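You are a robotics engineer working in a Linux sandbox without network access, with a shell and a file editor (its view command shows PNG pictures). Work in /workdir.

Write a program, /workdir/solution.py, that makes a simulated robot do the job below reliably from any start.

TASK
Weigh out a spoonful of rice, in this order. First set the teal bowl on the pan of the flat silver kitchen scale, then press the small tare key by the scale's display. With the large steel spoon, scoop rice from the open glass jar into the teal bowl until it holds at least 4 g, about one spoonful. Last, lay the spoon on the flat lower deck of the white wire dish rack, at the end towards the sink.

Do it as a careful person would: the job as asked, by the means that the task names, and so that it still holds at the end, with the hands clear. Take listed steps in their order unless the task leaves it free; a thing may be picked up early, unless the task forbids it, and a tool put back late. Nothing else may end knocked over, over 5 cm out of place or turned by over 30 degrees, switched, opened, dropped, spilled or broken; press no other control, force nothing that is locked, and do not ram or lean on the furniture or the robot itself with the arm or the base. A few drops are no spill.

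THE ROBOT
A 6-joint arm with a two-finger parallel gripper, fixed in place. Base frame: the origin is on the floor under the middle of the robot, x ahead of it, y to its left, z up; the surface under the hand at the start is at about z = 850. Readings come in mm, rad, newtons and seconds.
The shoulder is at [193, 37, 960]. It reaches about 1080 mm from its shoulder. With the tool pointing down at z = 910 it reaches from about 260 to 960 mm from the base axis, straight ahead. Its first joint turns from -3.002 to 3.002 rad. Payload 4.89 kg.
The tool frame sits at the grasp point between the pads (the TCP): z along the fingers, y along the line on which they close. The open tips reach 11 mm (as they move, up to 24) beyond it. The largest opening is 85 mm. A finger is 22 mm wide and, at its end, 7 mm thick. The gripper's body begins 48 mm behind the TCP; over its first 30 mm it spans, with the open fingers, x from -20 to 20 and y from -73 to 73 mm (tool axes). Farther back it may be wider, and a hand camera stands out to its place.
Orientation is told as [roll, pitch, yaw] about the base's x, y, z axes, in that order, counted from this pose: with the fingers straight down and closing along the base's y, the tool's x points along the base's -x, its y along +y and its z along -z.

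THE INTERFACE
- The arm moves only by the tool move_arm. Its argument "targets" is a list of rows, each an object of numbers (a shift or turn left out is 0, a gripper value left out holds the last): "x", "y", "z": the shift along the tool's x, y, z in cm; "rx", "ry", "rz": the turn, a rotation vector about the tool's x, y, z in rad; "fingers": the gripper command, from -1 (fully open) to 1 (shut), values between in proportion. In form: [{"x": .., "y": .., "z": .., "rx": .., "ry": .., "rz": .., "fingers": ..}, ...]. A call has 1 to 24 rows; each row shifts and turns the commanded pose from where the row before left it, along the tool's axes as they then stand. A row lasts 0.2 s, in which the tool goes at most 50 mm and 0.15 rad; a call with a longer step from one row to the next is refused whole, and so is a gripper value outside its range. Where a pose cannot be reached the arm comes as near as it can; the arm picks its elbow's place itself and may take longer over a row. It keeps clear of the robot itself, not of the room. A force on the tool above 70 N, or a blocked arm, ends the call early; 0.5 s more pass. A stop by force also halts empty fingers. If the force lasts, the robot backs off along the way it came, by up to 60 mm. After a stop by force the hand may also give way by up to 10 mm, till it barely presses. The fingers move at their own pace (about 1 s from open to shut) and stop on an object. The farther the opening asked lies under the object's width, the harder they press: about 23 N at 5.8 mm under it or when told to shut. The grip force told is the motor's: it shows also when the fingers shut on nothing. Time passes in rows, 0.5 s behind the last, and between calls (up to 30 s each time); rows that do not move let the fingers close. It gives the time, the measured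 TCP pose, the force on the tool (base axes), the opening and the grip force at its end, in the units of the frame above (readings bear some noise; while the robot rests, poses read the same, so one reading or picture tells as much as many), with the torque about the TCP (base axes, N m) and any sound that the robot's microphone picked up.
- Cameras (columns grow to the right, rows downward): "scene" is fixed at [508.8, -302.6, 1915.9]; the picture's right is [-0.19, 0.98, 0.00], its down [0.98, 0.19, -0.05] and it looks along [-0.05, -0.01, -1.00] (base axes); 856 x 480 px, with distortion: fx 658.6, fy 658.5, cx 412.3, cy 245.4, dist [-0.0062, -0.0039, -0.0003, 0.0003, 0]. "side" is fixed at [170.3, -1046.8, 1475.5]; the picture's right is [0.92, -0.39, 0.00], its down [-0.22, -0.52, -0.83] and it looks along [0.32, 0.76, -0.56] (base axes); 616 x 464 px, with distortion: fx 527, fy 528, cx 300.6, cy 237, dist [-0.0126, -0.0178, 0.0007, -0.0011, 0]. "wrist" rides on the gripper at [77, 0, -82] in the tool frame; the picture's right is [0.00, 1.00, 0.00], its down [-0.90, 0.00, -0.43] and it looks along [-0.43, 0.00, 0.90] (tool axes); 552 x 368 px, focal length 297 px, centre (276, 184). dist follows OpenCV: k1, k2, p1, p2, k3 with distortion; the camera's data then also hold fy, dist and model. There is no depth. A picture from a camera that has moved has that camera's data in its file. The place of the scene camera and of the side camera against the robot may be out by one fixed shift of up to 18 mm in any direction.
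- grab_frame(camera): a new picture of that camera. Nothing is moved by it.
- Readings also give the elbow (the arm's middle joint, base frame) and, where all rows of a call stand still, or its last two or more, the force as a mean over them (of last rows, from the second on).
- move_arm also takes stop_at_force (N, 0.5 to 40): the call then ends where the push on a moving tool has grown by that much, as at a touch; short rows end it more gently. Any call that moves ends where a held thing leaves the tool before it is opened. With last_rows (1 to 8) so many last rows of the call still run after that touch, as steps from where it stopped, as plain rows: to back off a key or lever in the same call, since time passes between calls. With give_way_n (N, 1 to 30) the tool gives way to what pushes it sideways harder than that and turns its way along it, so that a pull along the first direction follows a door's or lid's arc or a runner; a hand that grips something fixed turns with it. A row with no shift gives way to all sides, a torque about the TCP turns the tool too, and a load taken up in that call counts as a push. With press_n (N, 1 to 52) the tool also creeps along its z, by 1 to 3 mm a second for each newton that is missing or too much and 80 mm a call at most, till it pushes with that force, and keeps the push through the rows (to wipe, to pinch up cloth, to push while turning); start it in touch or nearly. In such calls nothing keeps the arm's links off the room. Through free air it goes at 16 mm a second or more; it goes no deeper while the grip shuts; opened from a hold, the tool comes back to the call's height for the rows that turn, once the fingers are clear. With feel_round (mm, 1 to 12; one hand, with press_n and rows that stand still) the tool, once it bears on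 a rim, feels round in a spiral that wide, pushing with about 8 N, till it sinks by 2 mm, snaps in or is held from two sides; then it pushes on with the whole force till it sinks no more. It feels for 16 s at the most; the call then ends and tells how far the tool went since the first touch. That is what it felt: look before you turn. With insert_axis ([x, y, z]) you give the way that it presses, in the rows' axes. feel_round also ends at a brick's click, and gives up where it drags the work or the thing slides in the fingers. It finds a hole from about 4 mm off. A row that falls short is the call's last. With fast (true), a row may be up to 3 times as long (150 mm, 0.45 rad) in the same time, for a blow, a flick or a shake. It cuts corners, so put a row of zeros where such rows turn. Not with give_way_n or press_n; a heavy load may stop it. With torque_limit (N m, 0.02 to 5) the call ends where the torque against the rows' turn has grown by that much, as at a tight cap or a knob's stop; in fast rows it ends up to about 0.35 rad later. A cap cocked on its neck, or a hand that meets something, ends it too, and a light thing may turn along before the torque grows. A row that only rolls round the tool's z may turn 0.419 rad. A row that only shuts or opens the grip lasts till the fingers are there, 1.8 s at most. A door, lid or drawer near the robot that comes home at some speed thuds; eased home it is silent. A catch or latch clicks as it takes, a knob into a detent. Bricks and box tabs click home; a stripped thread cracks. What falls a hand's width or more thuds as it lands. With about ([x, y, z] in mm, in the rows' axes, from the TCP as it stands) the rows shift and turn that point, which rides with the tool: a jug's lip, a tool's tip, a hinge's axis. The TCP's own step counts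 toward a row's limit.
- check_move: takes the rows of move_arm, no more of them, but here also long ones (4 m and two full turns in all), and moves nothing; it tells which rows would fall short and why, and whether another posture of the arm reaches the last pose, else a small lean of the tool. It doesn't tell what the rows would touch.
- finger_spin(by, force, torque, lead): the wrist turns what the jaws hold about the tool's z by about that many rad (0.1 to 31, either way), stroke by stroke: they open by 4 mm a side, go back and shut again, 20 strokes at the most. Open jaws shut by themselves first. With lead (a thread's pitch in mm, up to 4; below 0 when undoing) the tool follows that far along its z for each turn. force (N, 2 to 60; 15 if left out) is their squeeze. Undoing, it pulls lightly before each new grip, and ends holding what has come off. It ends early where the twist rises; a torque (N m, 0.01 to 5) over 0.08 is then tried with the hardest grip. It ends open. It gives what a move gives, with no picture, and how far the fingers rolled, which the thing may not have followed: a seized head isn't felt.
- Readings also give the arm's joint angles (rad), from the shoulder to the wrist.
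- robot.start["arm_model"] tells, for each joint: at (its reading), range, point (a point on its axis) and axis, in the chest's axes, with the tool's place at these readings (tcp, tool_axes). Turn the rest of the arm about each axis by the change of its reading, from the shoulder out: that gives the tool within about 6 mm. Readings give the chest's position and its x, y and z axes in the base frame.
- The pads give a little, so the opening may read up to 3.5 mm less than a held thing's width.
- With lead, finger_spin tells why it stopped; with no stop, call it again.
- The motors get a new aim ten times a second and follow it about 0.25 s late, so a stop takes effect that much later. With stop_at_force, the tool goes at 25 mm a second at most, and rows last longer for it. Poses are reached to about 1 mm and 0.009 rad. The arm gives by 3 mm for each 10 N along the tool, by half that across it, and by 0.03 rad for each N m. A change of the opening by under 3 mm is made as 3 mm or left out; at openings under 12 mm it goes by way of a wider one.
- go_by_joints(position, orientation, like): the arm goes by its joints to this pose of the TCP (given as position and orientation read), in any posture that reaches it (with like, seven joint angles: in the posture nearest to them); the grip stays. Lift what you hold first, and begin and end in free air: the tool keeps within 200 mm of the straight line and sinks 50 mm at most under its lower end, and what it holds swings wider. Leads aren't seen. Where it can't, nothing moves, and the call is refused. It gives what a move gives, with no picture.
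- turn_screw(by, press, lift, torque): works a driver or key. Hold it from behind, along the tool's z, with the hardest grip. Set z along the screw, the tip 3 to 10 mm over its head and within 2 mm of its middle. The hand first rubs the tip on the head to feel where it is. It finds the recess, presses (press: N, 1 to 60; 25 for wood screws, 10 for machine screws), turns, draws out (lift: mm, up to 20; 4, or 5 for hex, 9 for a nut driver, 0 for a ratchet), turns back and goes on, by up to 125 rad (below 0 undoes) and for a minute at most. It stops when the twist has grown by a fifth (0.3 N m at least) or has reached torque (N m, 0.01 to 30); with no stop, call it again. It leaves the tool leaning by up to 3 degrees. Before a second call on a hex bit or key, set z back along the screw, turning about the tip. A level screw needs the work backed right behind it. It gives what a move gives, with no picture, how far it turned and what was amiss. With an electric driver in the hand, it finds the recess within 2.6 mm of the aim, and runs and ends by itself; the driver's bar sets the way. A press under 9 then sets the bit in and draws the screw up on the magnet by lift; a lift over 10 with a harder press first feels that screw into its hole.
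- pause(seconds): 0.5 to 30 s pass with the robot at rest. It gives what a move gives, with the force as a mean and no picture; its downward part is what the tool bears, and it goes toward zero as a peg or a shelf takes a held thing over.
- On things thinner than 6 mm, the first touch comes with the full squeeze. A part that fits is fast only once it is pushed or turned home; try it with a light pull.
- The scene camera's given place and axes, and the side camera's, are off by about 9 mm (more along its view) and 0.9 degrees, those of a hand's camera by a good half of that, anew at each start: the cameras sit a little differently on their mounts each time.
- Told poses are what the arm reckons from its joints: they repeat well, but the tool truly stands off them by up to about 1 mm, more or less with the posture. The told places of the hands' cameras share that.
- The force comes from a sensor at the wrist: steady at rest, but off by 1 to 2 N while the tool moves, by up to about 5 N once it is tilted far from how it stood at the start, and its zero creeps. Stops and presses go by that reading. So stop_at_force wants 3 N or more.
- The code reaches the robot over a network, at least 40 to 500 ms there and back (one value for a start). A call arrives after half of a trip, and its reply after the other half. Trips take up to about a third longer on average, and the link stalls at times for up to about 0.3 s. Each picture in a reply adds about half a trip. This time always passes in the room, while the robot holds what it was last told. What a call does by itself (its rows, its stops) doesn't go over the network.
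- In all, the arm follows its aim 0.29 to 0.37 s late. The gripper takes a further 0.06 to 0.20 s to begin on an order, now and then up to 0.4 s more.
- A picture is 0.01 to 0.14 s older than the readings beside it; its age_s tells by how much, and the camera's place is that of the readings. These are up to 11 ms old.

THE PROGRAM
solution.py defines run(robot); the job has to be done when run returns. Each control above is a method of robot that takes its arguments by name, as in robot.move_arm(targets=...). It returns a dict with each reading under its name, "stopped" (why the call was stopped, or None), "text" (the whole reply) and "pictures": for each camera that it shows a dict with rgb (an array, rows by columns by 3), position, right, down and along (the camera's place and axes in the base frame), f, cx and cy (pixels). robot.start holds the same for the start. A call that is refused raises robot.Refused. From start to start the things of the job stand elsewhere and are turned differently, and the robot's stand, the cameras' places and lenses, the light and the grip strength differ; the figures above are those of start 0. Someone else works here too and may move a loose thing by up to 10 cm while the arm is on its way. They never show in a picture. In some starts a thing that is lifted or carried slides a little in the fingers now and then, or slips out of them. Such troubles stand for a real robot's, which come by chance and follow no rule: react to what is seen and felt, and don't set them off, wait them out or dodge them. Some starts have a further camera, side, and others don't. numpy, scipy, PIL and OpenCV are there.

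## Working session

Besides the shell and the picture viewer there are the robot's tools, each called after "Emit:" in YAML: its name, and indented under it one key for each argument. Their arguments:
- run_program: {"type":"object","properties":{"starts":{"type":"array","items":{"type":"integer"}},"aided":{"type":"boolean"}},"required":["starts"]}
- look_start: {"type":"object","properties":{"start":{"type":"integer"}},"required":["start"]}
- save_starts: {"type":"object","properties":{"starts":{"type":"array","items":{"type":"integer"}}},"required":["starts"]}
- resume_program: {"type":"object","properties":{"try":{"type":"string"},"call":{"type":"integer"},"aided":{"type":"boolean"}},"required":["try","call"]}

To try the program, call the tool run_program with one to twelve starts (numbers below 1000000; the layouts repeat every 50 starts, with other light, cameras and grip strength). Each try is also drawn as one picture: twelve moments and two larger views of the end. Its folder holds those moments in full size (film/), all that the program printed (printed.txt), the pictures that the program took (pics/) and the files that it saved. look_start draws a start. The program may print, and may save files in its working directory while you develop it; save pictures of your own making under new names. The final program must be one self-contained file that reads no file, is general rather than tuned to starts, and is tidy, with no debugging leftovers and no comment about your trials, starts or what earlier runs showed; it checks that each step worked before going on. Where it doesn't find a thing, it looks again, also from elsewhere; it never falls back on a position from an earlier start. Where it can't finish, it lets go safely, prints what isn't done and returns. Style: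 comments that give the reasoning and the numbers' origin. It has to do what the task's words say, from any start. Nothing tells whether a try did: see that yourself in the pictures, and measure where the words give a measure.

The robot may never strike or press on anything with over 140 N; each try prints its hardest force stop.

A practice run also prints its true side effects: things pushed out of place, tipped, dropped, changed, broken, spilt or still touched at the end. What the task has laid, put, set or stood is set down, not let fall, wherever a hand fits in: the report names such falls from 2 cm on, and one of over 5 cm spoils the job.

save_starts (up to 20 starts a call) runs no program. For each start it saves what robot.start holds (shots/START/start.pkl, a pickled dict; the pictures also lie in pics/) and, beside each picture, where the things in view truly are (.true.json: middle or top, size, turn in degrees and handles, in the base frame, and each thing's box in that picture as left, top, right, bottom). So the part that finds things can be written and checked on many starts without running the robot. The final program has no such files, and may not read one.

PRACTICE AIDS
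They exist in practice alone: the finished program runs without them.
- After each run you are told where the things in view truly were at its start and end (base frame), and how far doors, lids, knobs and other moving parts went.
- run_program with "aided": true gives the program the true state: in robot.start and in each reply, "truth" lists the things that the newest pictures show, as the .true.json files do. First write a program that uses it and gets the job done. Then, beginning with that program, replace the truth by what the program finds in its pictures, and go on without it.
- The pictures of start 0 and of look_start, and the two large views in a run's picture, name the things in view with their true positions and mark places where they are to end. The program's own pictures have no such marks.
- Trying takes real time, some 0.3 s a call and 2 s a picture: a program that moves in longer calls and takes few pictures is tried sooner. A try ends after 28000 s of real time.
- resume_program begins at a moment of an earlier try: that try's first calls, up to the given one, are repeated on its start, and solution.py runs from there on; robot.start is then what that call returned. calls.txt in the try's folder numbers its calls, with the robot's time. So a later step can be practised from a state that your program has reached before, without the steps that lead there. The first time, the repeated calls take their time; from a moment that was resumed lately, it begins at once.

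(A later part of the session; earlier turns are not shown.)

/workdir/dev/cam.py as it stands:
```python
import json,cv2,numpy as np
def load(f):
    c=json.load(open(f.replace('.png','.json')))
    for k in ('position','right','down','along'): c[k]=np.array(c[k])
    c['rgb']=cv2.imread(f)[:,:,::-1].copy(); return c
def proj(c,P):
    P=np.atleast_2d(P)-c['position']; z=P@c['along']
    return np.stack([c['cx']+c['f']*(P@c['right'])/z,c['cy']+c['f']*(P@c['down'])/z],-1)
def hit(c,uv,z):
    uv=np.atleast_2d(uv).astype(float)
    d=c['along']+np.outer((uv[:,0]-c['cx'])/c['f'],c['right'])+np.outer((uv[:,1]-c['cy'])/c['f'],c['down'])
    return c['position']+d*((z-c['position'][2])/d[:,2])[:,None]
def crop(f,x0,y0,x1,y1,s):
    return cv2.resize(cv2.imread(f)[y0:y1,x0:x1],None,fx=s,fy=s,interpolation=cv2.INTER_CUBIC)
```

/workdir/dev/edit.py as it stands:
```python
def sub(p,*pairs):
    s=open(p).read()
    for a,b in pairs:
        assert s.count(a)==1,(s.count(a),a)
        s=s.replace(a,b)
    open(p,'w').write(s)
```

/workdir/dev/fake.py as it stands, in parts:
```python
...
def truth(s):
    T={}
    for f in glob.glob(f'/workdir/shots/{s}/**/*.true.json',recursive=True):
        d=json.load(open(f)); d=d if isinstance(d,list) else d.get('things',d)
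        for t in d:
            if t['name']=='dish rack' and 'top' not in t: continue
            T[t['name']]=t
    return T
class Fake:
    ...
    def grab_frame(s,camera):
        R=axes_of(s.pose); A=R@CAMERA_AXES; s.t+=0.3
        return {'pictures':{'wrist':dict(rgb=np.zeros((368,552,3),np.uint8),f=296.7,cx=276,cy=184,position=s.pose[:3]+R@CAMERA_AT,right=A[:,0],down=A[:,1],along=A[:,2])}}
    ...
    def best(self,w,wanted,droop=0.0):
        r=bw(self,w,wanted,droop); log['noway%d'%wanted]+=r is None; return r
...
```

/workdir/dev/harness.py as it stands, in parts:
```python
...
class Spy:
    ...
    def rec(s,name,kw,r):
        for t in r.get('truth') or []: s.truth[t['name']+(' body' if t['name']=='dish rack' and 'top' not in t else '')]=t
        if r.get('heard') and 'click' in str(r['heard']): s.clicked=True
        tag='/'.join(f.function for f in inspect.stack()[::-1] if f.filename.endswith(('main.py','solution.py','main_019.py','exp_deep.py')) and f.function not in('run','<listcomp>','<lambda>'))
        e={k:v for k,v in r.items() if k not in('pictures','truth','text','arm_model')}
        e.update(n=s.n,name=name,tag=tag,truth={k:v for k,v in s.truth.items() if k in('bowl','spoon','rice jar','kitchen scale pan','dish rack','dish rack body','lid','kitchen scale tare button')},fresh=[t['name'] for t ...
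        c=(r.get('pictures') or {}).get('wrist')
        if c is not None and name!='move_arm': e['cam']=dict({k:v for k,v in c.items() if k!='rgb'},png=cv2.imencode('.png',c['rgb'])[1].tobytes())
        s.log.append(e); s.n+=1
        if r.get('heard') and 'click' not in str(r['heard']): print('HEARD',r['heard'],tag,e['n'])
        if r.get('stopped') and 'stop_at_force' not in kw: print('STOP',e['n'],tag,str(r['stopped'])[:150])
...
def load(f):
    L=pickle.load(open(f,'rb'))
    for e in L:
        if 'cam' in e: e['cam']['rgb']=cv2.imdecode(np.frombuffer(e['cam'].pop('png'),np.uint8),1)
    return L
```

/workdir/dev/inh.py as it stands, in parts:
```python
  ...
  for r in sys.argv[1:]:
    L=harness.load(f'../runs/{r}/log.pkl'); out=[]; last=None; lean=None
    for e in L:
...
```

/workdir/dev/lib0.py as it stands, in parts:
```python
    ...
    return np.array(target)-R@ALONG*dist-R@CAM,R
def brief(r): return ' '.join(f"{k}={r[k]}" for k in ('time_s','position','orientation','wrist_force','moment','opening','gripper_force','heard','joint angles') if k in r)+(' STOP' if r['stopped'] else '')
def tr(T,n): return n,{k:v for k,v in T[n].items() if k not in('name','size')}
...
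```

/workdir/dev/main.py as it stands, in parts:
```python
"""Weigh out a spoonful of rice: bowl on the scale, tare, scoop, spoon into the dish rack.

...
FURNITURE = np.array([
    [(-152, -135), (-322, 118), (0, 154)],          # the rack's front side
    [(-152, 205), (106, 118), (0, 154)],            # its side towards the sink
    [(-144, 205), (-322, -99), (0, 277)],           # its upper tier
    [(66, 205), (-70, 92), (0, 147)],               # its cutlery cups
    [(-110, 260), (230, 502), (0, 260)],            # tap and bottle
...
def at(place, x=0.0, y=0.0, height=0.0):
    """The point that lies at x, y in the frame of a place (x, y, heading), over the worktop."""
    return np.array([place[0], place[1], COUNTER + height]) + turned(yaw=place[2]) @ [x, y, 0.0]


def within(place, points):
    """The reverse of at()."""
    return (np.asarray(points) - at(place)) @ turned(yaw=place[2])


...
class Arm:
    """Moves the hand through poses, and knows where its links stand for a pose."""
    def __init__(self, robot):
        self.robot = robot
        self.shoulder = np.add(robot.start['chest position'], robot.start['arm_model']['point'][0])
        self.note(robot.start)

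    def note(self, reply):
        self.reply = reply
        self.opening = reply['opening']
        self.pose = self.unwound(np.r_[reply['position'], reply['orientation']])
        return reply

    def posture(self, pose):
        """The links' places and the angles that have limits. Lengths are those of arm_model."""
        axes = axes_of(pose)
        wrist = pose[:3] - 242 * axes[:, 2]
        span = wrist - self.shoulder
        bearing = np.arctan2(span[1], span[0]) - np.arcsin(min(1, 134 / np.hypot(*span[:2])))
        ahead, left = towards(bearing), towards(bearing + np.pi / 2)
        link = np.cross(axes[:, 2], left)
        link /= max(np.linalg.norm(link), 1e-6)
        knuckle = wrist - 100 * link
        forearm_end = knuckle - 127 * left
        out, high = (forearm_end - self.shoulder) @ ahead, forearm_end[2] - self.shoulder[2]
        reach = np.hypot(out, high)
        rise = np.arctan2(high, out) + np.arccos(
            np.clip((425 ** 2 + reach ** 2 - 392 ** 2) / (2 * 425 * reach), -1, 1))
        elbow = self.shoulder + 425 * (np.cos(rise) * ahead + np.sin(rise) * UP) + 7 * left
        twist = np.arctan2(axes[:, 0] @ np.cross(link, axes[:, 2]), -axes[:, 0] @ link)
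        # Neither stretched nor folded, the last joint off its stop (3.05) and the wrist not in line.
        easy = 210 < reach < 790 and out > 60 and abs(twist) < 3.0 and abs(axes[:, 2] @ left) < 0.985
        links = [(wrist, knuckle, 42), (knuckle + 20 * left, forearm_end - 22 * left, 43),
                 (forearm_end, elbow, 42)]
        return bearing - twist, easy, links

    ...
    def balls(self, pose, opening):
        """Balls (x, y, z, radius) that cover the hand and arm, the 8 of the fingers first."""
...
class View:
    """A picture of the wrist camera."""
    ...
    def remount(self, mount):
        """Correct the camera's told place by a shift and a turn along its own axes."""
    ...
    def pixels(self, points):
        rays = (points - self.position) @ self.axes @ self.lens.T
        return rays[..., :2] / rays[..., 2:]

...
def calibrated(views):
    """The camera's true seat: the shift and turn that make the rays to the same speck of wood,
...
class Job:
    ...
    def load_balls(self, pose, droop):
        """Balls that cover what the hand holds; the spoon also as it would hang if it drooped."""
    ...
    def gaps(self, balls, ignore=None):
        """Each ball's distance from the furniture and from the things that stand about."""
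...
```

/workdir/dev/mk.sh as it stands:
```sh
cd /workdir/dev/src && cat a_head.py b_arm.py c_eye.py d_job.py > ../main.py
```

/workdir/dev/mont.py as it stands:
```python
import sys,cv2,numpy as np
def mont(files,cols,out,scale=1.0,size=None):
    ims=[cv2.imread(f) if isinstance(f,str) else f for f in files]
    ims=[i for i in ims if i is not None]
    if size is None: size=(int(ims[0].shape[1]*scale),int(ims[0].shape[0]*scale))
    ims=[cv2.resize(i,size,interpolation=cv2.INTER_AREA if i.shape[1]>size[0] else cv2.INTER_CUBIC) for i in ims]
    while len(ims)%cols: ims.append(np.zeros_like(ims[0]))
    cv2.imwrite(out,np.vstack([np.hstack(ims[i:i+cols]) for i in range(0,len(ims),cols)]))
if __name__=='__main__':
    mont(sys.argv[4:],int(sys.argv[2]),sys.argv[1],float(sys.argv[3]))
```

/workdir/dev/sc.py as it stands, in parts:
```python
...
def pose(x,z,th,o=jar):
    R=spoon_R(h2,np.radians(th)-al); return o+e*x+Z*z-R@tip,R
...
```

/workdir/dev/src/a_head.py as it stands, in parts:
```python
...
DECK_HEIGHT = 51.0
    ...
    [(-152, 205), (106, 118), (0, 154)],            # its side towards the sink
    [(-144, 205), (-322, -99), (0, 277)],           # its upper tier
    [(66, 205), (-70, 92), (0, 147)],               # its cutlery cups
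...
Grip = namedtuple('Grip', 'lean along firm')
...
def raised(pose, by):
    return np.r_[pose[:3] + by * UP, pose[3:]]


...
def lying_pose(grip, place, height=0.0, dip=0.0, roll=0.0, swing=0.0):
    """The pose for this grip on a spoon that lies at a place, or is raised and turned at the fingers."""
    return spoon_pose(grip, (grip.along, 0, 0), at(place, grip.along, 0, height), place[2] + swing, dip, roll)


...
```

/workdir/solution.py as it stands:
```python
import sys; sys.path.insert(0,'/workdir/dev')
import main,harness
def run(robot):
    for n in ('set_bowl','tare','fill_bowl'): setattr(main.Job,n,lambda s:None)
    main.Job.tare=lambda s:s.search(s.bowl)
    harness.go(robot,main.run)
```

View /workdir/dev/m1.png

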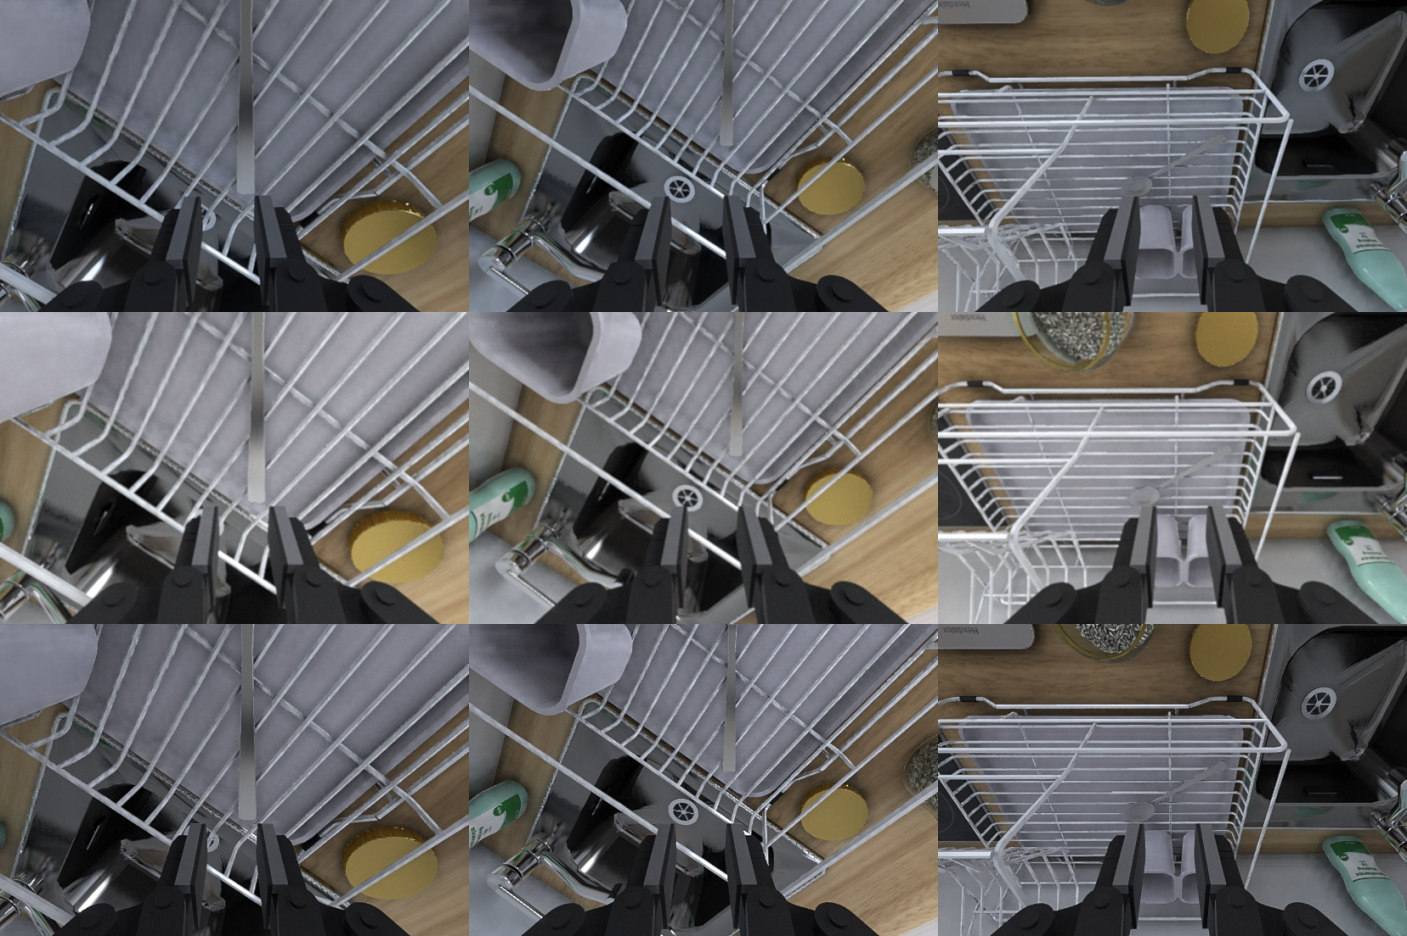

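```bash
cd /workdir/dev && cat > t_rack.py <<'E'
import harness,sys,pickle,numpy as np,main as M
from main import *
np.set_printoptions(precision=0,suppress=True)
for r in sys.argv[1:]:
    s=int(r.split('start')[1])
    L=pickle.load(open(f'{r}/log.pkl','rb')); T=L[0]['truth']
    rack=np.r_[T['dish rack']['top'][:2],np.radians(T['dish rack']['yaw']+90)]
    class R: start=pickle.load(open(f'../shots/{s%50}/start.pkl','rb'))
    J=Job(R); J.rack=rack; J.scale.place=np.r_[T['kitchen scale pan']['top'][:2],rack[2]]
    E=[e for e in L if e['tag'].startswith('rack_spoon/lay_spoon') and 'position' in e]
    e=[e for e in E if 'touch' in e['tag']][-1]; pose=np.r_[e['position'],e['orientation']]
    b=J.arm.balls(pose,24); g=J.gaps(b); k=g.argmin(); k2=44+g[44:].argmin()
    print(s,[round(x['position'][2]-850) for x in E],within(rack,pose[:3]),'gap',round(g[k]),k,'link',k2,round(g[k2]),within(rack,b[k2,:3]),'moved',np.subtract(L[-1]['truth']['dish rack']['top'],T['dish rack']['top']),np.round(e['joint angles'],2).tolist())
E
python3 t_rack.py ../runs/024_*; grep -n "" ../runs/024_start5/calls.txt | sed -n 44,52p | cut -c1-400; ls ../runs/024_start5 ../runs/024_start5/film
```

```text
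0 [232, 115, 82, 81, 140] [-48.  49.  82.] gap 17 15 link 53 29 [-207.  -77.  305.] moved [0. 0. 0.] [-0.87, 0.74, 0.0, 1.14, 2.02, 1.43, -2.35]
1 [240, 232, 114, 81, 80, 140] [-49.  49.  81.] gap 15 15 link 53 26 [-205.  -82.  304.] moved [0. 0. 0.] [-0.99, 0.65, 0.0, 1.29, 2.09, 1.44, -2.33]
10 [242, 234, 116, 84, 82, 142] [-52.  50.  84.] gap 13 15 link 53 24 [-203.  -87.  306.] moved [0. 0. 0.] [-0.8, 0.69, 0.0, 1.23, 2.06, 1.44, -2.28]
11 [241, 232, 115, 82, 81, 141] [-49.  49.  82.] gap 16 15 link 53 30 [-209.  -79.  305.] moved [0. 0. 0.] [-0.89, 0.58, 0.0, 1.41, 2.13, 1.42, -2.36]
12 [239, 231, 111, 89, 88, 141] [-50.  48.  89.] gap 15 15 link 53 22 [-199.  -92.  311.] moved [1. 0. 0.] [-0.93, 0.7, 0.0, 1.2, 2.05, 1.44, -2.26]
13 [240, 232, 117, 84, 84, 143] [-49.  48.  84.] gap 15 15 link 53 29 [-207.  -82.  307.] moved [0. 0. 0.] [-1.07, 0.8, 0.0, 1.03, 1.97, 1.43, -2.34]
14 [241, 232, 115, 90, 88, 141] [-47.  49.  90.] gap 18 15 link 53 21 [-198.  -90.  311.] moved [ 0. -1.  0.] [-0.82, 0.64, 0.0, 1.3, 2.09, 1.44, -2.27]
2 [241, 232, 115, 84, 81, 141] [-48.  51.  84.] gap 16 15 link 53 26 [-205.  -81.  305.] moved [0. 0. 0.] [-0.85, 0.67, 0.0, 1.25, 2.08, 1.44, -2.31]
3 [242, 234, 116, 84, 83, 141] [-49.  50.  84.] gap 15 15 link 53 23 [-201.  -85.  307.] moved [-1. -1.  0.] [-0.84, 0.78, 0.0, 1.06, 1.99, 1.44, -2.28]
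5 [240, 232, 114, 88, 87, 140] [-48.  51.  88.] gap 17 15 link 53 21 [-198.  -89.  310.] moved [ 1. -2.  0.] [-0.98, 0.77, 0.0, 1.08, 2.0, 1.43, -2.26]
6 [234, 115, 82, 81, 141] [-49.  50.  82.] gap 16 15 link 53 27 [-205.  -81.  305.] moved [0. 0. 0.] [-0.84, 0.78, 0.0, 1.07, 1.99, 1.43, -2.33]
7 [241, 233, 116, 89, 89, 142] [-48.  54.  89.] gap 16 11 link 53 22 [-198.  -86.  310.] moved [ 1. -1.  0.] [-0.86, 0.66, 0.0, 1.26, 2.08, 1.43, -2.26]
44:44 74.5 s move_arm
45:45 75.5 s move_arm
46:46 81.0 s move_arm
47:47 83.1 s move_arm
48:48 84.3 s move_arm
49:49 85.8 s move_arm
50:50 85.9 s grab_frame
51:51 87.7 s move_arm
52:52 87.8 s grab_frame
../runs/024_start5:
calls.txt
film
film.png
log.pkl
pics
printed.txt
solution.py

../runs/024_start5/film:
00_0s.png
01_6s.png
02_21s.png
03_31s.png
04_38s.png
05_43s.png
06_56s.png
07_62s.png
08_69s.png
09_75s.png
10_88s.png
11_93s.png
```

```bash
cd /workdir/dev && for s in 5 7 12 14; do ls ../shots/$s/pics | tr '\n' ' '; echo; done; python3 - <<'E'
import pickle
L=pickle.load(open('../runs/024_start5/log.pkl','rb'))
print(L[-1]['truth']['dish rack body']); print(L[-1]['truth']['dish rack']); print(L[47]['elbow'], L[47].keys())
S=pickle.load(open('../shots/5/start.pkl','rb')); print(S['arm_model'])
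E
cat ovl.py | head -30
```

```text
000_scene.json 000_scene.png 000_scene.true.json 000_side.json 000_side.png 000_side.true.json 000_wrist.json 000_wrist.png 000_wrist.true.json 
000_scene.json 000_scene.png 000_scene.true.json 000_side.json 000_side.png 000_side.true.json 000_wrist.json 000_wrist.png 000_wrist.true.json 
000_scene.json 000_scene.png 000_scene.true.json 000_side.json 000_side.png 000_side.true.json 000_wrist.json 000_wrist.png 000_wrist.true.json 
000_scene.json 000_scene.png 000_scene.true.json 000_side.json 000_side.png 000_side.true.json 000_wrist.json 000_wrist.png 000_wrist.true.json 
{'name': 'dish rack', 'centre': [587.0, -733.0, 988.0], 'size': [437.0, 349.0, 275.0], 'yaw': -140.0, 'tilt': 0, 'foot_top_z': [850.0, 1126.0]}
{'name': 'dish rack', 'top': [644.0, -645.0, 901.0], 'size': [170.0, 220.0], 'yaw': -140.0}
[231.9, -241.1, 1265.0] dict_keys(['stopped', 'time_s', 'position', 'orientation', 'wrist_force', 'moment', 'opening', 'gripper_force', 'joint angles', 'elbow', "joints allow a turn about the tool's z of", 'the forearm leant on something, up to 39 N', 'chest position', 'chest axes', 'hardest press of base, trunk or arm so far', 'n', 'name', 'tag', 'truth', 'fresh', 'rows', 'opt'])
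{'at': [-0.94928, -0.22707, 0.0, 1.7181, 1.49103, 1.57045, -0.94963], 'range': [[-2.96706, 2.96706], [-1.65806, 1.95477], [0.0, 0.0], [0.03491, 2.86234], [-1.15192, 4.76475], [-2.96706, 2.96706], [-3.05433, 3.05433]], 'point': [[60.0, 0.0, 0.0], [172.2, 80.3, 0.0], [172.2, 80.3, 0.0], [10.0, 81.8, 414.1], [237.5, -235.9, 445.3], [340.8, -161.9, 445.3], [399.0, -243.2, 345.3]], 'axis': [[0.0, 0.0, 1.0], [0.813, 0.5822, 0.0], [0.0, 0.0, 0.0], [0.813, 0.5822, 0.0], [-0.813, -0.5822, 0.0], [-0.5822, 0.813, 0.0001], [0.0002, 0.0003, -1.0]], 'slides': [False, False, False, False, False, False, False], 'tcp': [399.0, -243.2, 203.2], 'tool_axes': [[-1.0, -0.0002, -0.0002], [-0.0002, 1.0, 0.0003], [0.0002, 0.0003, -1.0]]}
from geo import *
import cv2,json
from cam import *
def hand_from_wrist(c):
    # tool pose from the wrist camera's told pose
    M=np.array([[0,1,0],[-0.9028,0,-0.43],[-0.43,0,0.9028]]).T
    R=np.stack([c['right'],c['down'],c['along']],1)@M.T
    return c['position']-R@[77,0,-82.],R
def draw(c,p,R,g,s=1.5):
    im=cv2.resize(c['rgb'][:,:,::-1],None,fx=s,fy=s,interpolation=cv2.INTER_CUBIC)
    for a,b,r in caps(p,R,g):
        m=np.zeros(im.shape[:2],np.uint8)
        for t in np.linspace(0,1,20):
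            q=a+(b-a)*t; z=(q-c['position'])@c['along']
            if z<50: continue
            uv=proj(c,q)[0]*s; cv2.circle(m,(int(uv[0]),int(uv[1])),int(r*c['f']/z*s),255,-1)
        cv2.drawContours(im,cv2.findContours(m,cv2.RETR_EXTERNAL,cv2.CHAIN_APPROX_NONE)[0],-1,(0,0,255),1)
    return im
```

```bash
cd /workdir/dev && cat > keys.py <<'E'
import pickle,sys,re,collections
usual={'stopped','time_s','position','orientation','wrist_force','moment','opening','gripper_force','joint angles','elbow',"joints allow a turn about the tool's z of",'chest position','chest axes','n','name','tag','truth','fresh','rows','opt','cam','hardest press of base, trunk or arm so far'}
for r in sys.argv[1:]:
    try: L=pickle.load(open(r+'/log.pkl','rb'))
    except Exception: continue
    for e in L:
        for k in set(e)-usual:
            if k=='heard' and 'click' in str(e[k]): continue
            print(r[8:],e['n'],e['tag'][-45:],'|',k[:100],str(e[k])[:60])
E
python3 keys.py ../runs/0[12]* | awk -F'|' '{k=$2; gsub(/[-0-9.]+/,"#",k); c[k]++; if(c[k]<=14) print}' | cut -c1-200 | head -70; python3 keys.py ../runs/024_start5 | head -3; python3 -c "
import pickle;L=pickle.load(open('../runs/024_start5/log.pkl','rb'));print(L[47]['hardest press of base, trunk or arm so far'],L[46].get('hardest press of base, trunk or arm so far'))"
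```

```text
012_start0 2 survey/look | taken 
012_start0 4 survey/look_at/look | taken 
012_start0 6 survey/look_at/look | taken 
012_start0 8 survey/look_at/look | taken 
012_start0 10 survey/look_at/look | taken 
012_start0 12 survey/look_at/look | taken 
012_start0 14 survey/look_at/look | taken 
012_start1 1 survey/move | out of reach, approached as far as the arm can row 3 (row 3: the arm would meet the robot's body; short by 
012_start1 2 survey/look | taken 
012_start1 4 survey/look_at/look | taken 
012_start1 6 survey/look_at/look | taken 
012_start1 8 survey/look_at/look | taken 
012_start1 10 survey/look_at/look | taken 
012_start1 12 survey/look_at/look | taken 
012_start1 14 survey/look_at/look | taken 
013_start0 17 set_bowl/take_bowl/open_to | mean force [-0.08, 0.11, -0.98]
013_start0 23 set_bowl/take_bowl/shut/open_to | mean force [0.76, -0.33, 0.31]
013_start0 30 set_bowl/carry_bowl/touch/move | stopped in row 9 the force on the tool changed by as much as was asked; the c
013_start0 31 set_bowl/carry_bowl/open_to | mean force [0.65, 0.52, -0.44]
013_start0 35 tare/shut/open_to | mean force [0.86, -0.11, -1.32]
013_start0 41 tare/touch/move | stopped in row 15 the force on the tool changed by as much as was asked; the c
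013_start0 47 fill_bowl/hold_spoon/take_spoon/open_to | mean force [0.41, 0.09, -1.56]
013_start0 51 fill_bowl/hold_spoon/take_spoon/touch/move | stopped in row 10 the force on the tool changed by as much as was asked; the c
013_start0 56 fill_bowl/hold_spoon/take_spoon/open_to | mean force [0.82, -0.05, -1.53]
013_start0 60 fill_bowl/hold_spoon/take_spoon/touch/move | stopped in row 9 the force on the tool changed by as much as was asked; the c
013_start0 63 fill_bowl/hold_spoon/take_spoon/shut/open_to | mean force [0.74, 0.1, 1.98]
013_start0 70 fill_bowl/hold_spoon/lay_spoon/touch/move | stopped in row 10 the force on the tool changed by as much as was asked; the c
013_start0 72 fill_bowl/hold_spoon/lay_spoon/open_to | mean force [-0.47, -0.54, 0.05]
013_start0 76 fill_bowl/hold_spoon/take_spoon/open_to | mean force [0.73, 0.15, -1.34]
013_start0 80 fill_bowl/hold_spoon/take_spoon/touch/move | stopped in row 9 the force on the tool changed by as much as was asked; the c
013_start0 83 fill_bowl/hold_spoon/take_spoon/shut/open_to | mean force [0.29, -1.46, -0.48]
013_start0 103 rack_spoon/hold_spoon/lay_spoon/touch/move | stopped in row 9 the force on the tool changed by as much as was asked; the c
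013_start0 105 rack_spoon/hold_spoon/lay_spoon/open_to | mean force [-0.41, -1.29, -1.39]
013_start0 109 rack_spoon/hold_spoon/take_spoon/open_to | mean force [0.6, 0.25, -1.26]
013_start0 113 rack_spoon/hold_spoon/take_spoon/touch/move | stopped in row 10 the force on the tool changed by as much as was asked; the c
013_start0 116 rack_spoon/hold_spoon/take_spoon/shut/open_to | mean force [-1.2, -0.48, 0.24]
013_start0 121 rack_spoon/lay_spoon/move | stopped in row 9 the held thing left the tool; the commanded pose is now the 
013_start0 123 k_spoon/hold_spoon/search/look_at/travel/move | mean force [0.62, 0.0, -1.55]
013_start0 126 on/hold_spoon/take_spoon/close_in/travel/move | stopped in row 22 the arm was blocked; the commanded pose is now the measured 
013_start0 126 on/hold_spoon/take_spoon/close_in/travel/move | stops so far 1
013_start0 126 on/hold_spoon/take_spoon/close_in/travel/move | the forearm leant on something, up to 38 N 
013_start1 1 survey/move | out of reach, approached as far as the arm can row 3 (row 3: the arm would meet the robot's body; short by 
013_start1 30 set_bowl/carry_bowl/touch/move | stopped in row 9 the force on the tool changed by as much as was asked; the c
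013_start1 51 fill_bowl/hold_spoon/take_spoon/touch/move | stopped in row 10 the force on the tool changed by as much as was asked; the c
013_start1 74 rack_spoon/hold_spoon/lay_spoon/touch/move | stopped in row 9 the force on the tool changed by as much as was asked; the c
013_start1 84 rack_spoon/hold_spoon/take_spoon/touch/move | stopped in row 9 the force on the tool changed by as much as was asked; the c
013_start1 92 rack_spoon/lay_spoon/move | stopped in row 9 the held thing left the tool; the commanded pose is now the 
013_start1 97 on/hold_spoon/take_spoon/close_in/travel/move | the forearm leant on something, up to 33 N 
013_start1 97 on/hold_spoon/take_spoon/close_in/travel/move | stops so far 1
013_start1 97 on/hold_spoon/take_spoon/close_in/travel/move | stopped in row 23 the arm was blocked; the commanded pose is now the measured 
014_start2 30 set_bowl/carry_bowl/touch/move | stopped in row 6 the force on the tool changed by as much as was asked; the c
014_start2 51 fill_bowl/hold_spoon/take_spoon/touch/move | stopped in row 10 the force on the tool changed by as much as was asked; the c
014_start2 109 rack_spoon/lay_spoon/travel/move | heard thud
014_start2 109 rack_spoon/lay_spoon/travel/move | stopped in row 21 the held thing left the tool; the commanded pose is now the 
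014_start4 1 survey/move | out of reach, approached as far as the arm can row 9 (row 9: the arm would meet the robot's body; short by 
014_start4 90 rack_spoon/lay_spoon/travel/move | stopped in row 20 the held thing left the tool; the commanded pose is now the 
014_start4 90 rack_spoon/lay_spoon/travel/move | heard thud
014_start5 90 rack_spoon/lay_spoon/travel/move | stopped in row 18 the held thing left the tool; the commanded pose is now the 
015_start4 15 test/move | stopped in row 1 the held thing left the tool; the commanded pose is now the 
015_start4 15 test/move | heard thud
017_start4 1 survey/move | out of reach, approached as far as the arm can row 9 (row 9: the arm would meet the robot's body; short by 
017_start7 126 rack_spoon/lay_spoon/touch/move | stops so far 1, the hardest at 70 N
017_start7 126 rack_spoon/lay_spoon/touch/move | stopped in row 14 the force on the tool passed its limit at 70 N (the readings
017_start7 126 rack_spoon/lay_spoon/touch/move | the forearm leant on something, up to 40 N 
017_start7 127 rack_spoon/lay_spoon/move | the forearm leant on something, up to 6 N 
017_start7 127 rack_spoon/lay_spoon/move | stops so far 1, the hardest at 70 N
017_start7 128 rack_spoon/lay_spoon/open_to | stops so far 1, the hardest at 70 N
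017_start7 129 rack_spoon/lay_spoon/move | stops so far 1, the hardest at 70 N
017_start7 130 rack_spoon/look_at/travel/move | stops so far 1, the hardest at 70 N
019_start4 2 survey/move | out of reach, approached as far as the arm can row 9 (row 9: the arm would meet the robot's body; short by 
024_start5 1 survey/open_to | mean force [0.0, 0.0, -0.03]
024_start5 3 survey/look | taken 
024_start5 5 survey/look | taken 
38 N None
```

```bash
cd /workdir/dev && cat > ../solution.py <<'E'
import pickle
def run(robot):
    pickle.dump({c:robot.grab_frame(camera=c)['pictures'][c] for c in('scene','side','wrist')}|{'s':{k:v for k,v in robot.start.items() if k!='pictures'}},open('v.pkl','wb'))
E
```

```text
(no output)
```

Emit:
resume_program:
  try: "024_start5"
  call: 47
  aided: true

```text
start 5: the program ran to its end; ended at 84 s after 3 calls; force stops 0; side effects: spoon is still touched; dish rack is still touched; spoon doesn't lie flat; picture: runs/025_start5/film.png
truly, at the start (base frame, mm): bowl middle [704.0, -119.0, 880.0], turned -123.0 degrees; kitchen scale pan top [264.0, -576.0, 868.0], turned -140.0 degrees; kitchen scale tare button middle [155.0, -532.0, 869.0], slid to -0.0 (shut 0.0, open 2.0); spoon middle [477.0, -270.0, 853.0], turned -140.0 degrees; rice jar middle [440.0, -485.0, 924.0], turned -162.0 degrees; dish rack top [643.0, -643.0, 901.0], turned -140.0 degrees; lid middle [560.0, -448.0, 858.0], turned 130.0 degrees
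truly, at the end (base frame, mm): bowl middle [704.0, -119.0, 880.0], turned -123.0 degrees; kitchen scale pan top [264.0, -576.0, 868.0], turned -140.0 degrees; kitchen scale tare button middle [155.0, -532.0, 869.0], slid to -0.0 (shut 0.0, open 2.0); spoon middle [638.0, -636.0, 919.0], turned -105.0 degrees; rice jar middle [440.0, -485.0, 924.0], turned -162.0 degrees; dish rack top [643.0, -644.0, 901.0], turned -140.0 degrees; cutlery cup middle [726.0, -724.0, 948.0], turned -140.0 degrees; lid middle [560.0, -448.0, 858.0], turned 130.0 degrees; dish rack middle [586.0, -731.0, 988.0], turned -140.0 degrees; drip tray middle [586.0, -731.0, 869.0], turned -140.0 degrees; tap spout middle [965.0, -428.0, 902.0], turned to 0.0 degrees (shut -28.0, open 28.0); washing-up liquid middle [1042.0, -543.0, 963.0], turned -140.0 degrees; kitchen tap middle [1023.0, -433.0, 943.0], turned to -0.0 degrees (shut 0.0, open 28.0); kitchen scale middle [252.0, -562.0, 859.0], turned -140.0 degrees
truly, parts that move: kitchen scale tare button slides from 0 (shut) to 2 (open) mm: -0 at the start, -0 to -0 on the way, -0 at the end; hob power key slides from 0 (shut) to 2 (open) mm: -0 at the start, -0 to -0 on the way, -0 at the end; back ring key slides from 0 (shut) to 2 (open) mm: -0 at the start, -0 to -0 on the way, -0 at the end; front ring key slides from 0 (shut) to 2 (open) mm: -0 at the start, -0 to -0 on the way, -0 at the end; hob minus key slides from 0 (shut) to 2 (open) mm: -0 at the start, -0 to -0 on the way, -0 at the end; left sink cupboard door turns from 0 (shut) to 88 (open) degrees: 0 at the start, 0 to 0 on the way, 0 at the end; tap spout turns from -28 (shut) to 28 (open) degrees: 0 at the start, 0 to 0 on the way, 0 at the end; kitchen tap turns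 from 0 (shut) to 28 (open) degrees: -0 at the start, -0 to -0 on the way, -0 at the end
```

```bash
cd /workdir/dev && sed -i "s/'hardest press of base, trunk or arm so far'}/'hardest press of base, trunk or arm so far','taken','mean force','stops so far'}/; s/            if k=='heard'/            if 'as much as was asked' in str(e[k]): continue\n            if k=='heard'/" keys.py && python3 keys.py ../runs/02[34]* | cut -c1-260; cat > t_ovl.py <<'E'
import pickle,cv2,numpy as np,harness
from main import *
from cam import proj
from mont import mont
V=pickle.load(open('../runs/025_start5/v.pkl','rb')); L=harness.load('../runs/024_start5/log.pkl'); T=L[0]['truth']
rack=np.r_[T['dish rack']['top'][:2],np.radians(T['dish rack']['yaw']+90)]
class R: start=pickle.load(open('../shots/5/start.pkl','rb'))
A=Arm(R); pose=np.r_[V['s']['position'],V['s']['orientation']]; ims=[]
def box(im,pr,b):
    C=[at(rack,x,y,z) for x in b[0] for y in b[1] for z in b[2]]
    for i in range(8):
        for j in (1,2,4):
            if not i&j: cv2.line(im,tuple(pr(C[i]).astype(int)),tuple(pr(C[i|j]).astype(int)),(0,255,0),1)
for n in ('side','scene'):
    c=V[n]; s=3; im=cv2.resize(c['rgb'][:,:,::-1],None,fx=s,fy=s,interpolation=cv2.INTER_CUBIC)
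    for b in A.balls(pose,12)[[44,47,48,54,55,58,62]]:
        uv=proj(c,b[:3])[0]*s; cv2.circle(im,(int(uv[0]),int(uv[1])),int(b[3]*c['f']/((b[:3]-c['position'])@c['along'])*s),(0,0,255),1)
    box(im,lambda p:proj(c,p)[0]*s,FURNITURE[2])
    u,v=(proj(c,at(rack,-100,-100,220))[0]*s).astype(int); u=max(u,414); v=max(v,276); ims.append(im[v-276:v+276,u-414:u+414])
P=[e for e in L if 'cam' in e and e['tag'].startswith('survey/look_at')]; W=[View(e['cam'],85,np.zeros(6)) for e in P]; m=calibrated(W)
for v in (W[-2],W[-1]):
    v.remount(m); im=cv2.resize(v.rgb[:,:,::-1],None,fx=1.5,fy=1.5); box(im,lambda p:v.pixels(p)*1.5,FURNITURE[2]); ims.append(im)
mont(ims,2,'m1.png',1)
E
python3 t_ovl.py
```

```text
023_start4 2 survey/move | out of reach, approached as far as the arm can row 9 (row 9: the arm would meet the robot's body; short by 
023_start4 62 _bowl/hold_spoon/lay_on_edge/slide_spoon/move | stopped in row 7 the held thing left the tool; the commanded pose is now the 
024_start1 2 survey/move | out of reach, approached as far as the arm can row 3 (row 3: the arm would meet the robot's body; short by 
024_start12 2 survey/move | out of reach, approached as far as the arm can row 10 (row 10: the arm would meet the robot's body; short b
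024_start12 45 rack_spoon/lay_spoon/touch/move | the forearm leant on something, up to 28 N 
024_start12 46 rack_spoon/lay_spoon/release_spoon/open_to | the forearm leant on something, up to 30 N 
024_start12 47 rack_spoon/lay_spoon/release_spoon/move | the forearm leant on something, up to 30 N 
024_start14 48 rack_spoon/lay_spoon/touch/move | the forearm leant on something, up to 35 N 
024_start14 49 rack_spoon/lay_spoon/release_spoon/open_to | the forearm leant on something, up to 36 N 
024_start14 50 rack_spoon/lay_spoon/release_spoon/move | the forearm leant on something, up to 31 N 
024_start3 46 rack_spoon/lay_spoon/touch/move | the forearm leant on something, up to 9 N 
024_start3 47 rack_spoon/lay_spoon/release_spoon/open_to | the forearm leant on something, up to 13 N 
024_start3 48 rack_spoon/lay_spoon/release_spoon/move | the forearm leant on something, up to 13 N 
024_start5 47 rack_spoon/lay_spoon/touch/move | the forearm leant on something, up to 39 N 
024_start5 48 rack_spoon/lay_spoon/release_spoon/open_to | the forearm leant on something, up to 36 N 
024_start5 49 rack_spoon/lay_spoon/release_spoon/move | the forearm leant on something, up to 27 N 
024_start7 46 rack_spoon/lay_spoon/touch/move | the forearm leant on something, up to 30 N 
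024_start7 47 rack_spoon/lay_spoon/release_spoon/open_to | the forearm leant on something, up to 30 N 
024_start7 48 rack_spoon/lay_spoon/release_spoon/move | the forearm leant on something, up to 29 N 
```

View /workdir/dev/m1.png

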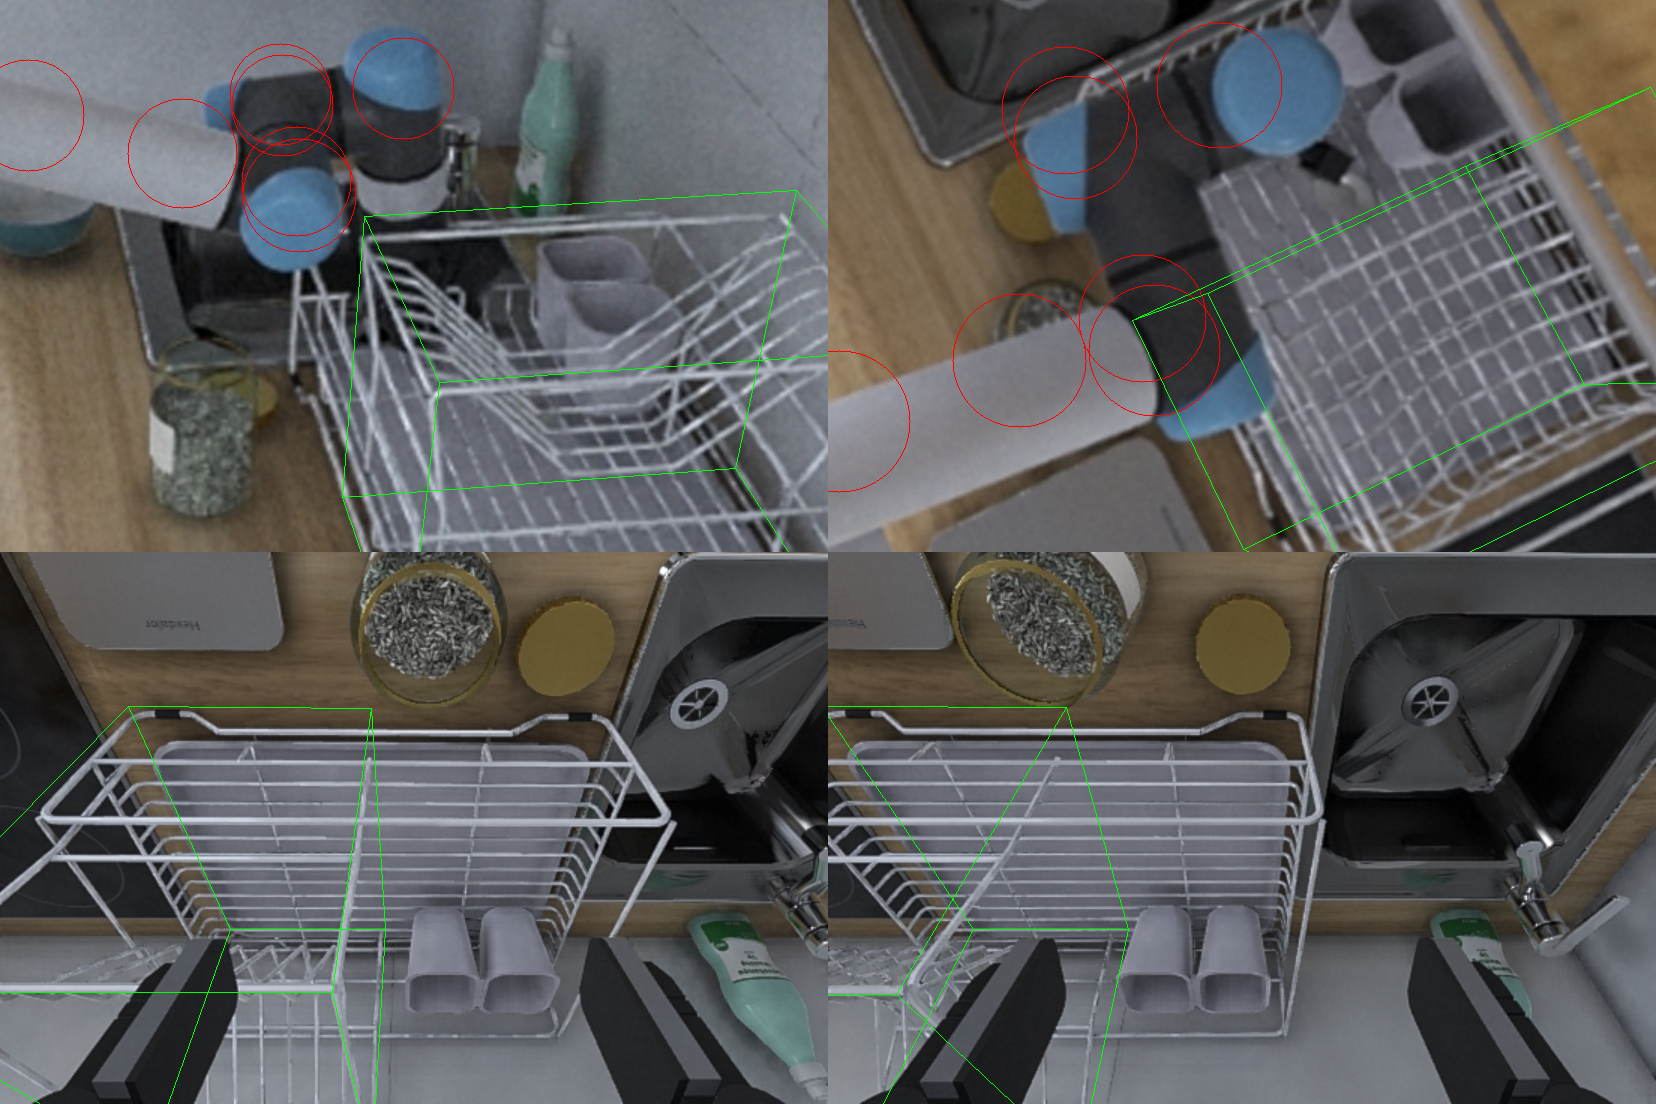

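```bash
cd /workdir/dev && cat > t_fore.py <<'E'
import pickle,sys,glob,numpy as np
from main import *
np.set_printoptions(precision=0,suppress=True)
def fk(S,q):
    m=S['arm_model']; P=np.array(m['point']+[m['tcp']]); A=np.array(m['axis'],float)
    for i in range(7):
        R=Rotation.from_rotvec(A[i]*(q[i]-m['at'][i])).as_matrix(); P[i+1:]=P[i]+(P[i+1:]-P[i])@R.T; A[i+1:]=A[i+1:]@R.T
    return P+S['chest position'],A
if __name__=='__main__':
 for r in sorted(glob.glob('../runs/0[12]*')):
    try: L=pickle.load(open(r+'/log.pkl','rb'))
    except Exception: continue
    s=int(r.split('start')[1])
    if s>=20: continue
    S=pickle.load(open(f'../shots/{s}/start.pkl','rb')); best=None
    for e in L:
        if 'joint angles' not in e or 'dish rack' not in e['truth']: continue
        T=e['truth']; rack=np.r_[T['dish rack']['top'][:2],np.radians(T['dish rack']['yaw']+90)]
        P,A=fk(S,e['joint angles']); f=P[4]-P[3]; f-=A[4]*(f@A[4]); f/=np.linalg.norm(f); F=np.array([f,-A[4],np.cross(f,-A[4])])
        c=F@(at(rack,-144,-99,277)-P[4]); hit=any('leant' in k for k in e)
        if hit: print(r[8:],e['n'],'HIT',c,round(np.hypot(c[0],c[2])),within(rack,P[4]))
        elif best is None or np.linalg.norm(c)<best[0]: best=(np.linalg.norm(c),e['n'],c,within(rack,P[4]))
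    if best and best[0]<80: print(r[8:],best[1],'free',best[2],round(np.hypot(best[2][0],best[2][2])),best[3])
E
python3 t_fore.py
```

```text
Traceback (most recent call last):
  File "/workdir/dev/t_fore.py", line 18, in <module>
    T=e['truth']; rack=np.r_[T['dish rack']['top'][:2],np.radians(T['dish rack']['yaw']+90)]
                             ~~~~~~~~~~~~~~^^^^^^^
KeyError: 'top'
```

```bash
cd /workdir/dev && sed -i "s/or 'dish rack' not in e\['truth'\]/or 'top' not in e['truth'].get('dish rack',())/" t_fore.py && python3 t_fore.py
```

```text
013_start0 126 HIT [ 60. -21.  -7.] 61 [-195.  -69.  302.]
013_start1 97 HIT [ 56.  -7. -24.] 61 [-188.  -85.  318.]
013_start1 92 free [ 51. -28.  52.] 73 [-210.  -63.  255.]
014_start3 97 free [ 52. -46.  35.] 62 [-202.  -49.  263.]
017_start4 109 free [64. -2. 11.] 65 [-206.  -89.  293.]
017_start7 126 HIT [63. -0. 11.] 64 [-206.  -93.  292.]
017_start7 127 HIT [63. -0. 11.] 64 [-206.  -93.  291.]
017_start7 128 free [63. -0. 11.] 64 [-206.  -93.  292.]
017_start8 106 free [76. -4. 20.] 79 [-219.  -78.  293.]
017_start9 108 free [76. -3.  7.] 77 [-216.  -81.  295.]
024_start0 46 free [70. -3. -8.] 70 [-207.  -84.  305.]
024_start1 47 free [66.  1. -2.] 67 [-204.  -90.  303.]
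024_start10 46 free [65.  3. -8.] 65 [-202.  -95.  306.]
024_start11 46 free [72.  1.  2.] 72 [-210.  -87.  304.]
024_start12 45 HIT [ 61.   4. -13.] 62 [-197.  -98.  309.]
024_start12 46 HIT [ 61.   4. -12.] 62 [-198.  -98.  308.]
024_start12 47 HIT [ 70.   5. -74.] 102 [-197.  -99.  364.]
024_start12 44 free [ 66.   4. -41.] 78 [-197.  -98.  334.]
024_start13 50 free [ 70.   0. -13.] 71 [-208.  -88.  307.]
024_start14 48 HIT [ 61.   3. -12.] 62 [-197.  -97.  310.]
024_start14 49 HIT [62.  3. -9.] 62 [-198.  -96.  308.]
024_start14 50 HIT [ 73.   2. -70.] 101 [-197.  -96.  363.]
024_start14 47 free [ 67.   3. -42.] 79 [-196.  -97.  337.]
024_start2 49 free [66.  0. -4.] 66 [-204.  -90.  304.]
024_start3 46 HIT [ 64.   0. -13.] 66 [-202.  -92.  307.]
024_start3 47 HIT [ 64.  -0. -11.] 65 [-202.  -91.  305.]
024_start3 48 HIT [ 70.  -0. -78.] 105 [-201.  -91.  365.]
024_start5 47 HIT [ 61.   2. -15.] 63 [-198.  -95.  308.]
024_start5 48 HIT [ 62.   2. -15.] 64 [-200.  -95.  308.]
024_start5 49 HIT [ 68.   3. -76.] 102 [-199.  -96.  363.]
024_start6 48 free [68. -0. -9.] 68 [-206.  -89.  304.]
024_start7 46 HIT [ 62.  -1. -12.] 63 [-198.  -93.  310.]
024_start7 47 HIT [ 62.  -1. -12.] 63 [-198.  -93.  310.]
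024_start7 48 HIT [ 73.  -2. -72.] 103 [-198.  -92.  364.]
```

```bash
cd /workdir/dev && python3 - <<'E'
from edit import sub
sub('src/b_arm.py',("""        links = [(wrist, knuckle, 42), (knuckle + 20 * left, forearm_end - 22 * left, 43),
                 (forearm_end, elbow, 42)]""","""        links = [(wrist, knuckle, 50), (knuckle + 20 * left, forearm_end - 22 * left, 50),
                 (forearm_end, elbow, 60)]"""))
sub('src/a_head.py',("[(-144, 205), (-322, -99), (0, 277)]","[(-150, 205), (-322, -99), (0, 277)]"))
E
sh mk.sh; cat > rackopt5.py <<'E'
import pickle,numpy as np
from main import *
from fake import truth
from scipy.optimize import differential_evolution as de
np.set_printoptions(precision=2,suppress=True,linewidth=160)
Js=[]
for s in range(20):
    T=truth(s); sc=np.r_[T['kitchen scale pan']['top'][:2],np.radians(T['kitchen scale pan']['yaw']+90)]
    class R: start=pickle.load(open(f'../shots/{s}/start.pkl','rb'))
    J=Job(R); J.rack=np.r_[at(sc,295,248)[:2],sc[2]]; J.scale.place=sc; J.held=J.spoon; Js.append(J)
def rooms(J,p):
    x,y,a,lean,dip,roll=p; g=Grip(lean,-64,True); J.grip=g
    pose=lying_pose(g,np.r_[at(J.rack,x,y)[:2],J.rack[2]+a],DECK_HEIGHT+15,dip,roll)
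    G=np.array([J.gaps(np.vstack([J.arm.balls(raised(pose,h),24),J.load_balls(raised(pose,h),0)])) for h in (0,40,80,130)]).min(0)
    return G[:44].min(),G[44:69].min(),G[69:].min(),G[:44].argmin()
if __name__=='__main__':
    cur=np.array([rooms(J,(-8,0,-.95,.1,.11,.2)) for J in Js]); print(cur[:,1].round()); W=[Js[k] for k in np.argsort(cur[:,1])[:1]]
    for ymax,rmax in((85,.25),(85,.1),(95,.25),(85,.4)):
        def f(p):
            x,y,a=p[:3]; pen=max(0,y-94.5*np.sin(a)-ymax)+max(0,-105-(x-94.5*np.cos(a)))+max(0,y+67*np.sin(a)+24-ymax)
            return pen*3-min(min(rooms(J,p)[:3]) for J in W)
        r=de(f,[(-50,30),(-20,50),(-1.1,0.3),(-.2,.6),(.11,.1101),(-rmax,rmax)],popsize=8,maxiter=50,seed=1,polish=False); print(ymax,rmax,r.x,np.array(rooms(W[0],r.x)))
E
python3 rackopt5.py
```

```text
[ 6.  1.  0. -2. -3. -6.  2. -6. 10.  8. -4.  6. -6.  3. -5.  1.  6.  2.  2.  6.]
85 0.25 [-25.42 -15.47  -0.79   0.04   0.11  -0.25] [11.41 11.39 11.59 11.  ]
85 0.1 [-16.74 -16.62  -0.76   0.3    0.11  -0.04] [ 8.96  8.94  9.27 39.  ]
95 0.25 [-32.53 -15.81  -0.79   0.05   0.11  -0.25] [11.4  11.39 11.39 11.  ]
85 0.4 [-3.3   1.6  -1.05  0.02  0.11  0.4 ] [15.01 14.76 14.76 15.  ]
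```

```bash
cd /workdir/dev && cat > rackopt6.py <<'E'
from rackopt5 import *
W=[Js[5]]
for roll in (-0.3,-0.2,-0.1,0,0.1,0.2,0.25,0.3,0.35):
    def f(p):
        x,y,a=p[:3]; pen=max(0,y-94.5*np.sin(a)-85)+max(0,-105-(x-94.5*np.cos(a)))+max(0,-95-(y+94.5*np.sin(a)))
        h,l,s,_=rooms(W[0],(*p,0.11,roll)); return pen*3-min(h-4,l,s+2)
    r=de(f,[(-50,30),(-30,50),(-1.15,0.3),(-.2,.6)],popsize=8,maxiter=45,seed=1,polish=False); p=(*r.x,.11,roll)
    A=np.array([rooms(J,p) for J in Js]); print(roll,r.x,A[5],A[:,1].min().round(),A[:,1].max().round())
E
python3 rackopt6.py
```

```text
-0.3 [-23.56 -22.17  -0.69   0.02] [15.72 11.73 10.72 11.  ] 11.0 15.0
-0.2 [-25.45 -12.71  -0.94   0.04] [12.98  9.03  7.04 11.  ] 9.0 14.0
-0.1 [-40.33  -5.55  -1.15   0.1 ] [10.67  6.66  5.82 36.  ] 6.0 13.0
0 [-11.5  -18.59  -0.79   0.31] [11.93  7.89  5.91 36.  ] 6.0 26.0
0.1 [-22.92 -29.39  -0.54   0.06] [11.42  7.42  5.4  15.  ] 7.0 19.0
0.2 [-18.65 -28.91  -0.63   0.02] [11.76  7.77  5.79 15.  ] 7.0 17.0
0.25 [ -2.22 -10.14  -0.96   0.25] [13.46  9.39  7.44 15.  ] 8.0 28.0
0.3 [-1.28 -4.72 -0.99  0.2 ] [14.24 10.32  8.31 15.  ] 9.0 28.0
0.35 [ 0.64 -3.58 -1.05  0.16] [16.12 12.09 10.29 15.  ] 11.0 29.0
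```

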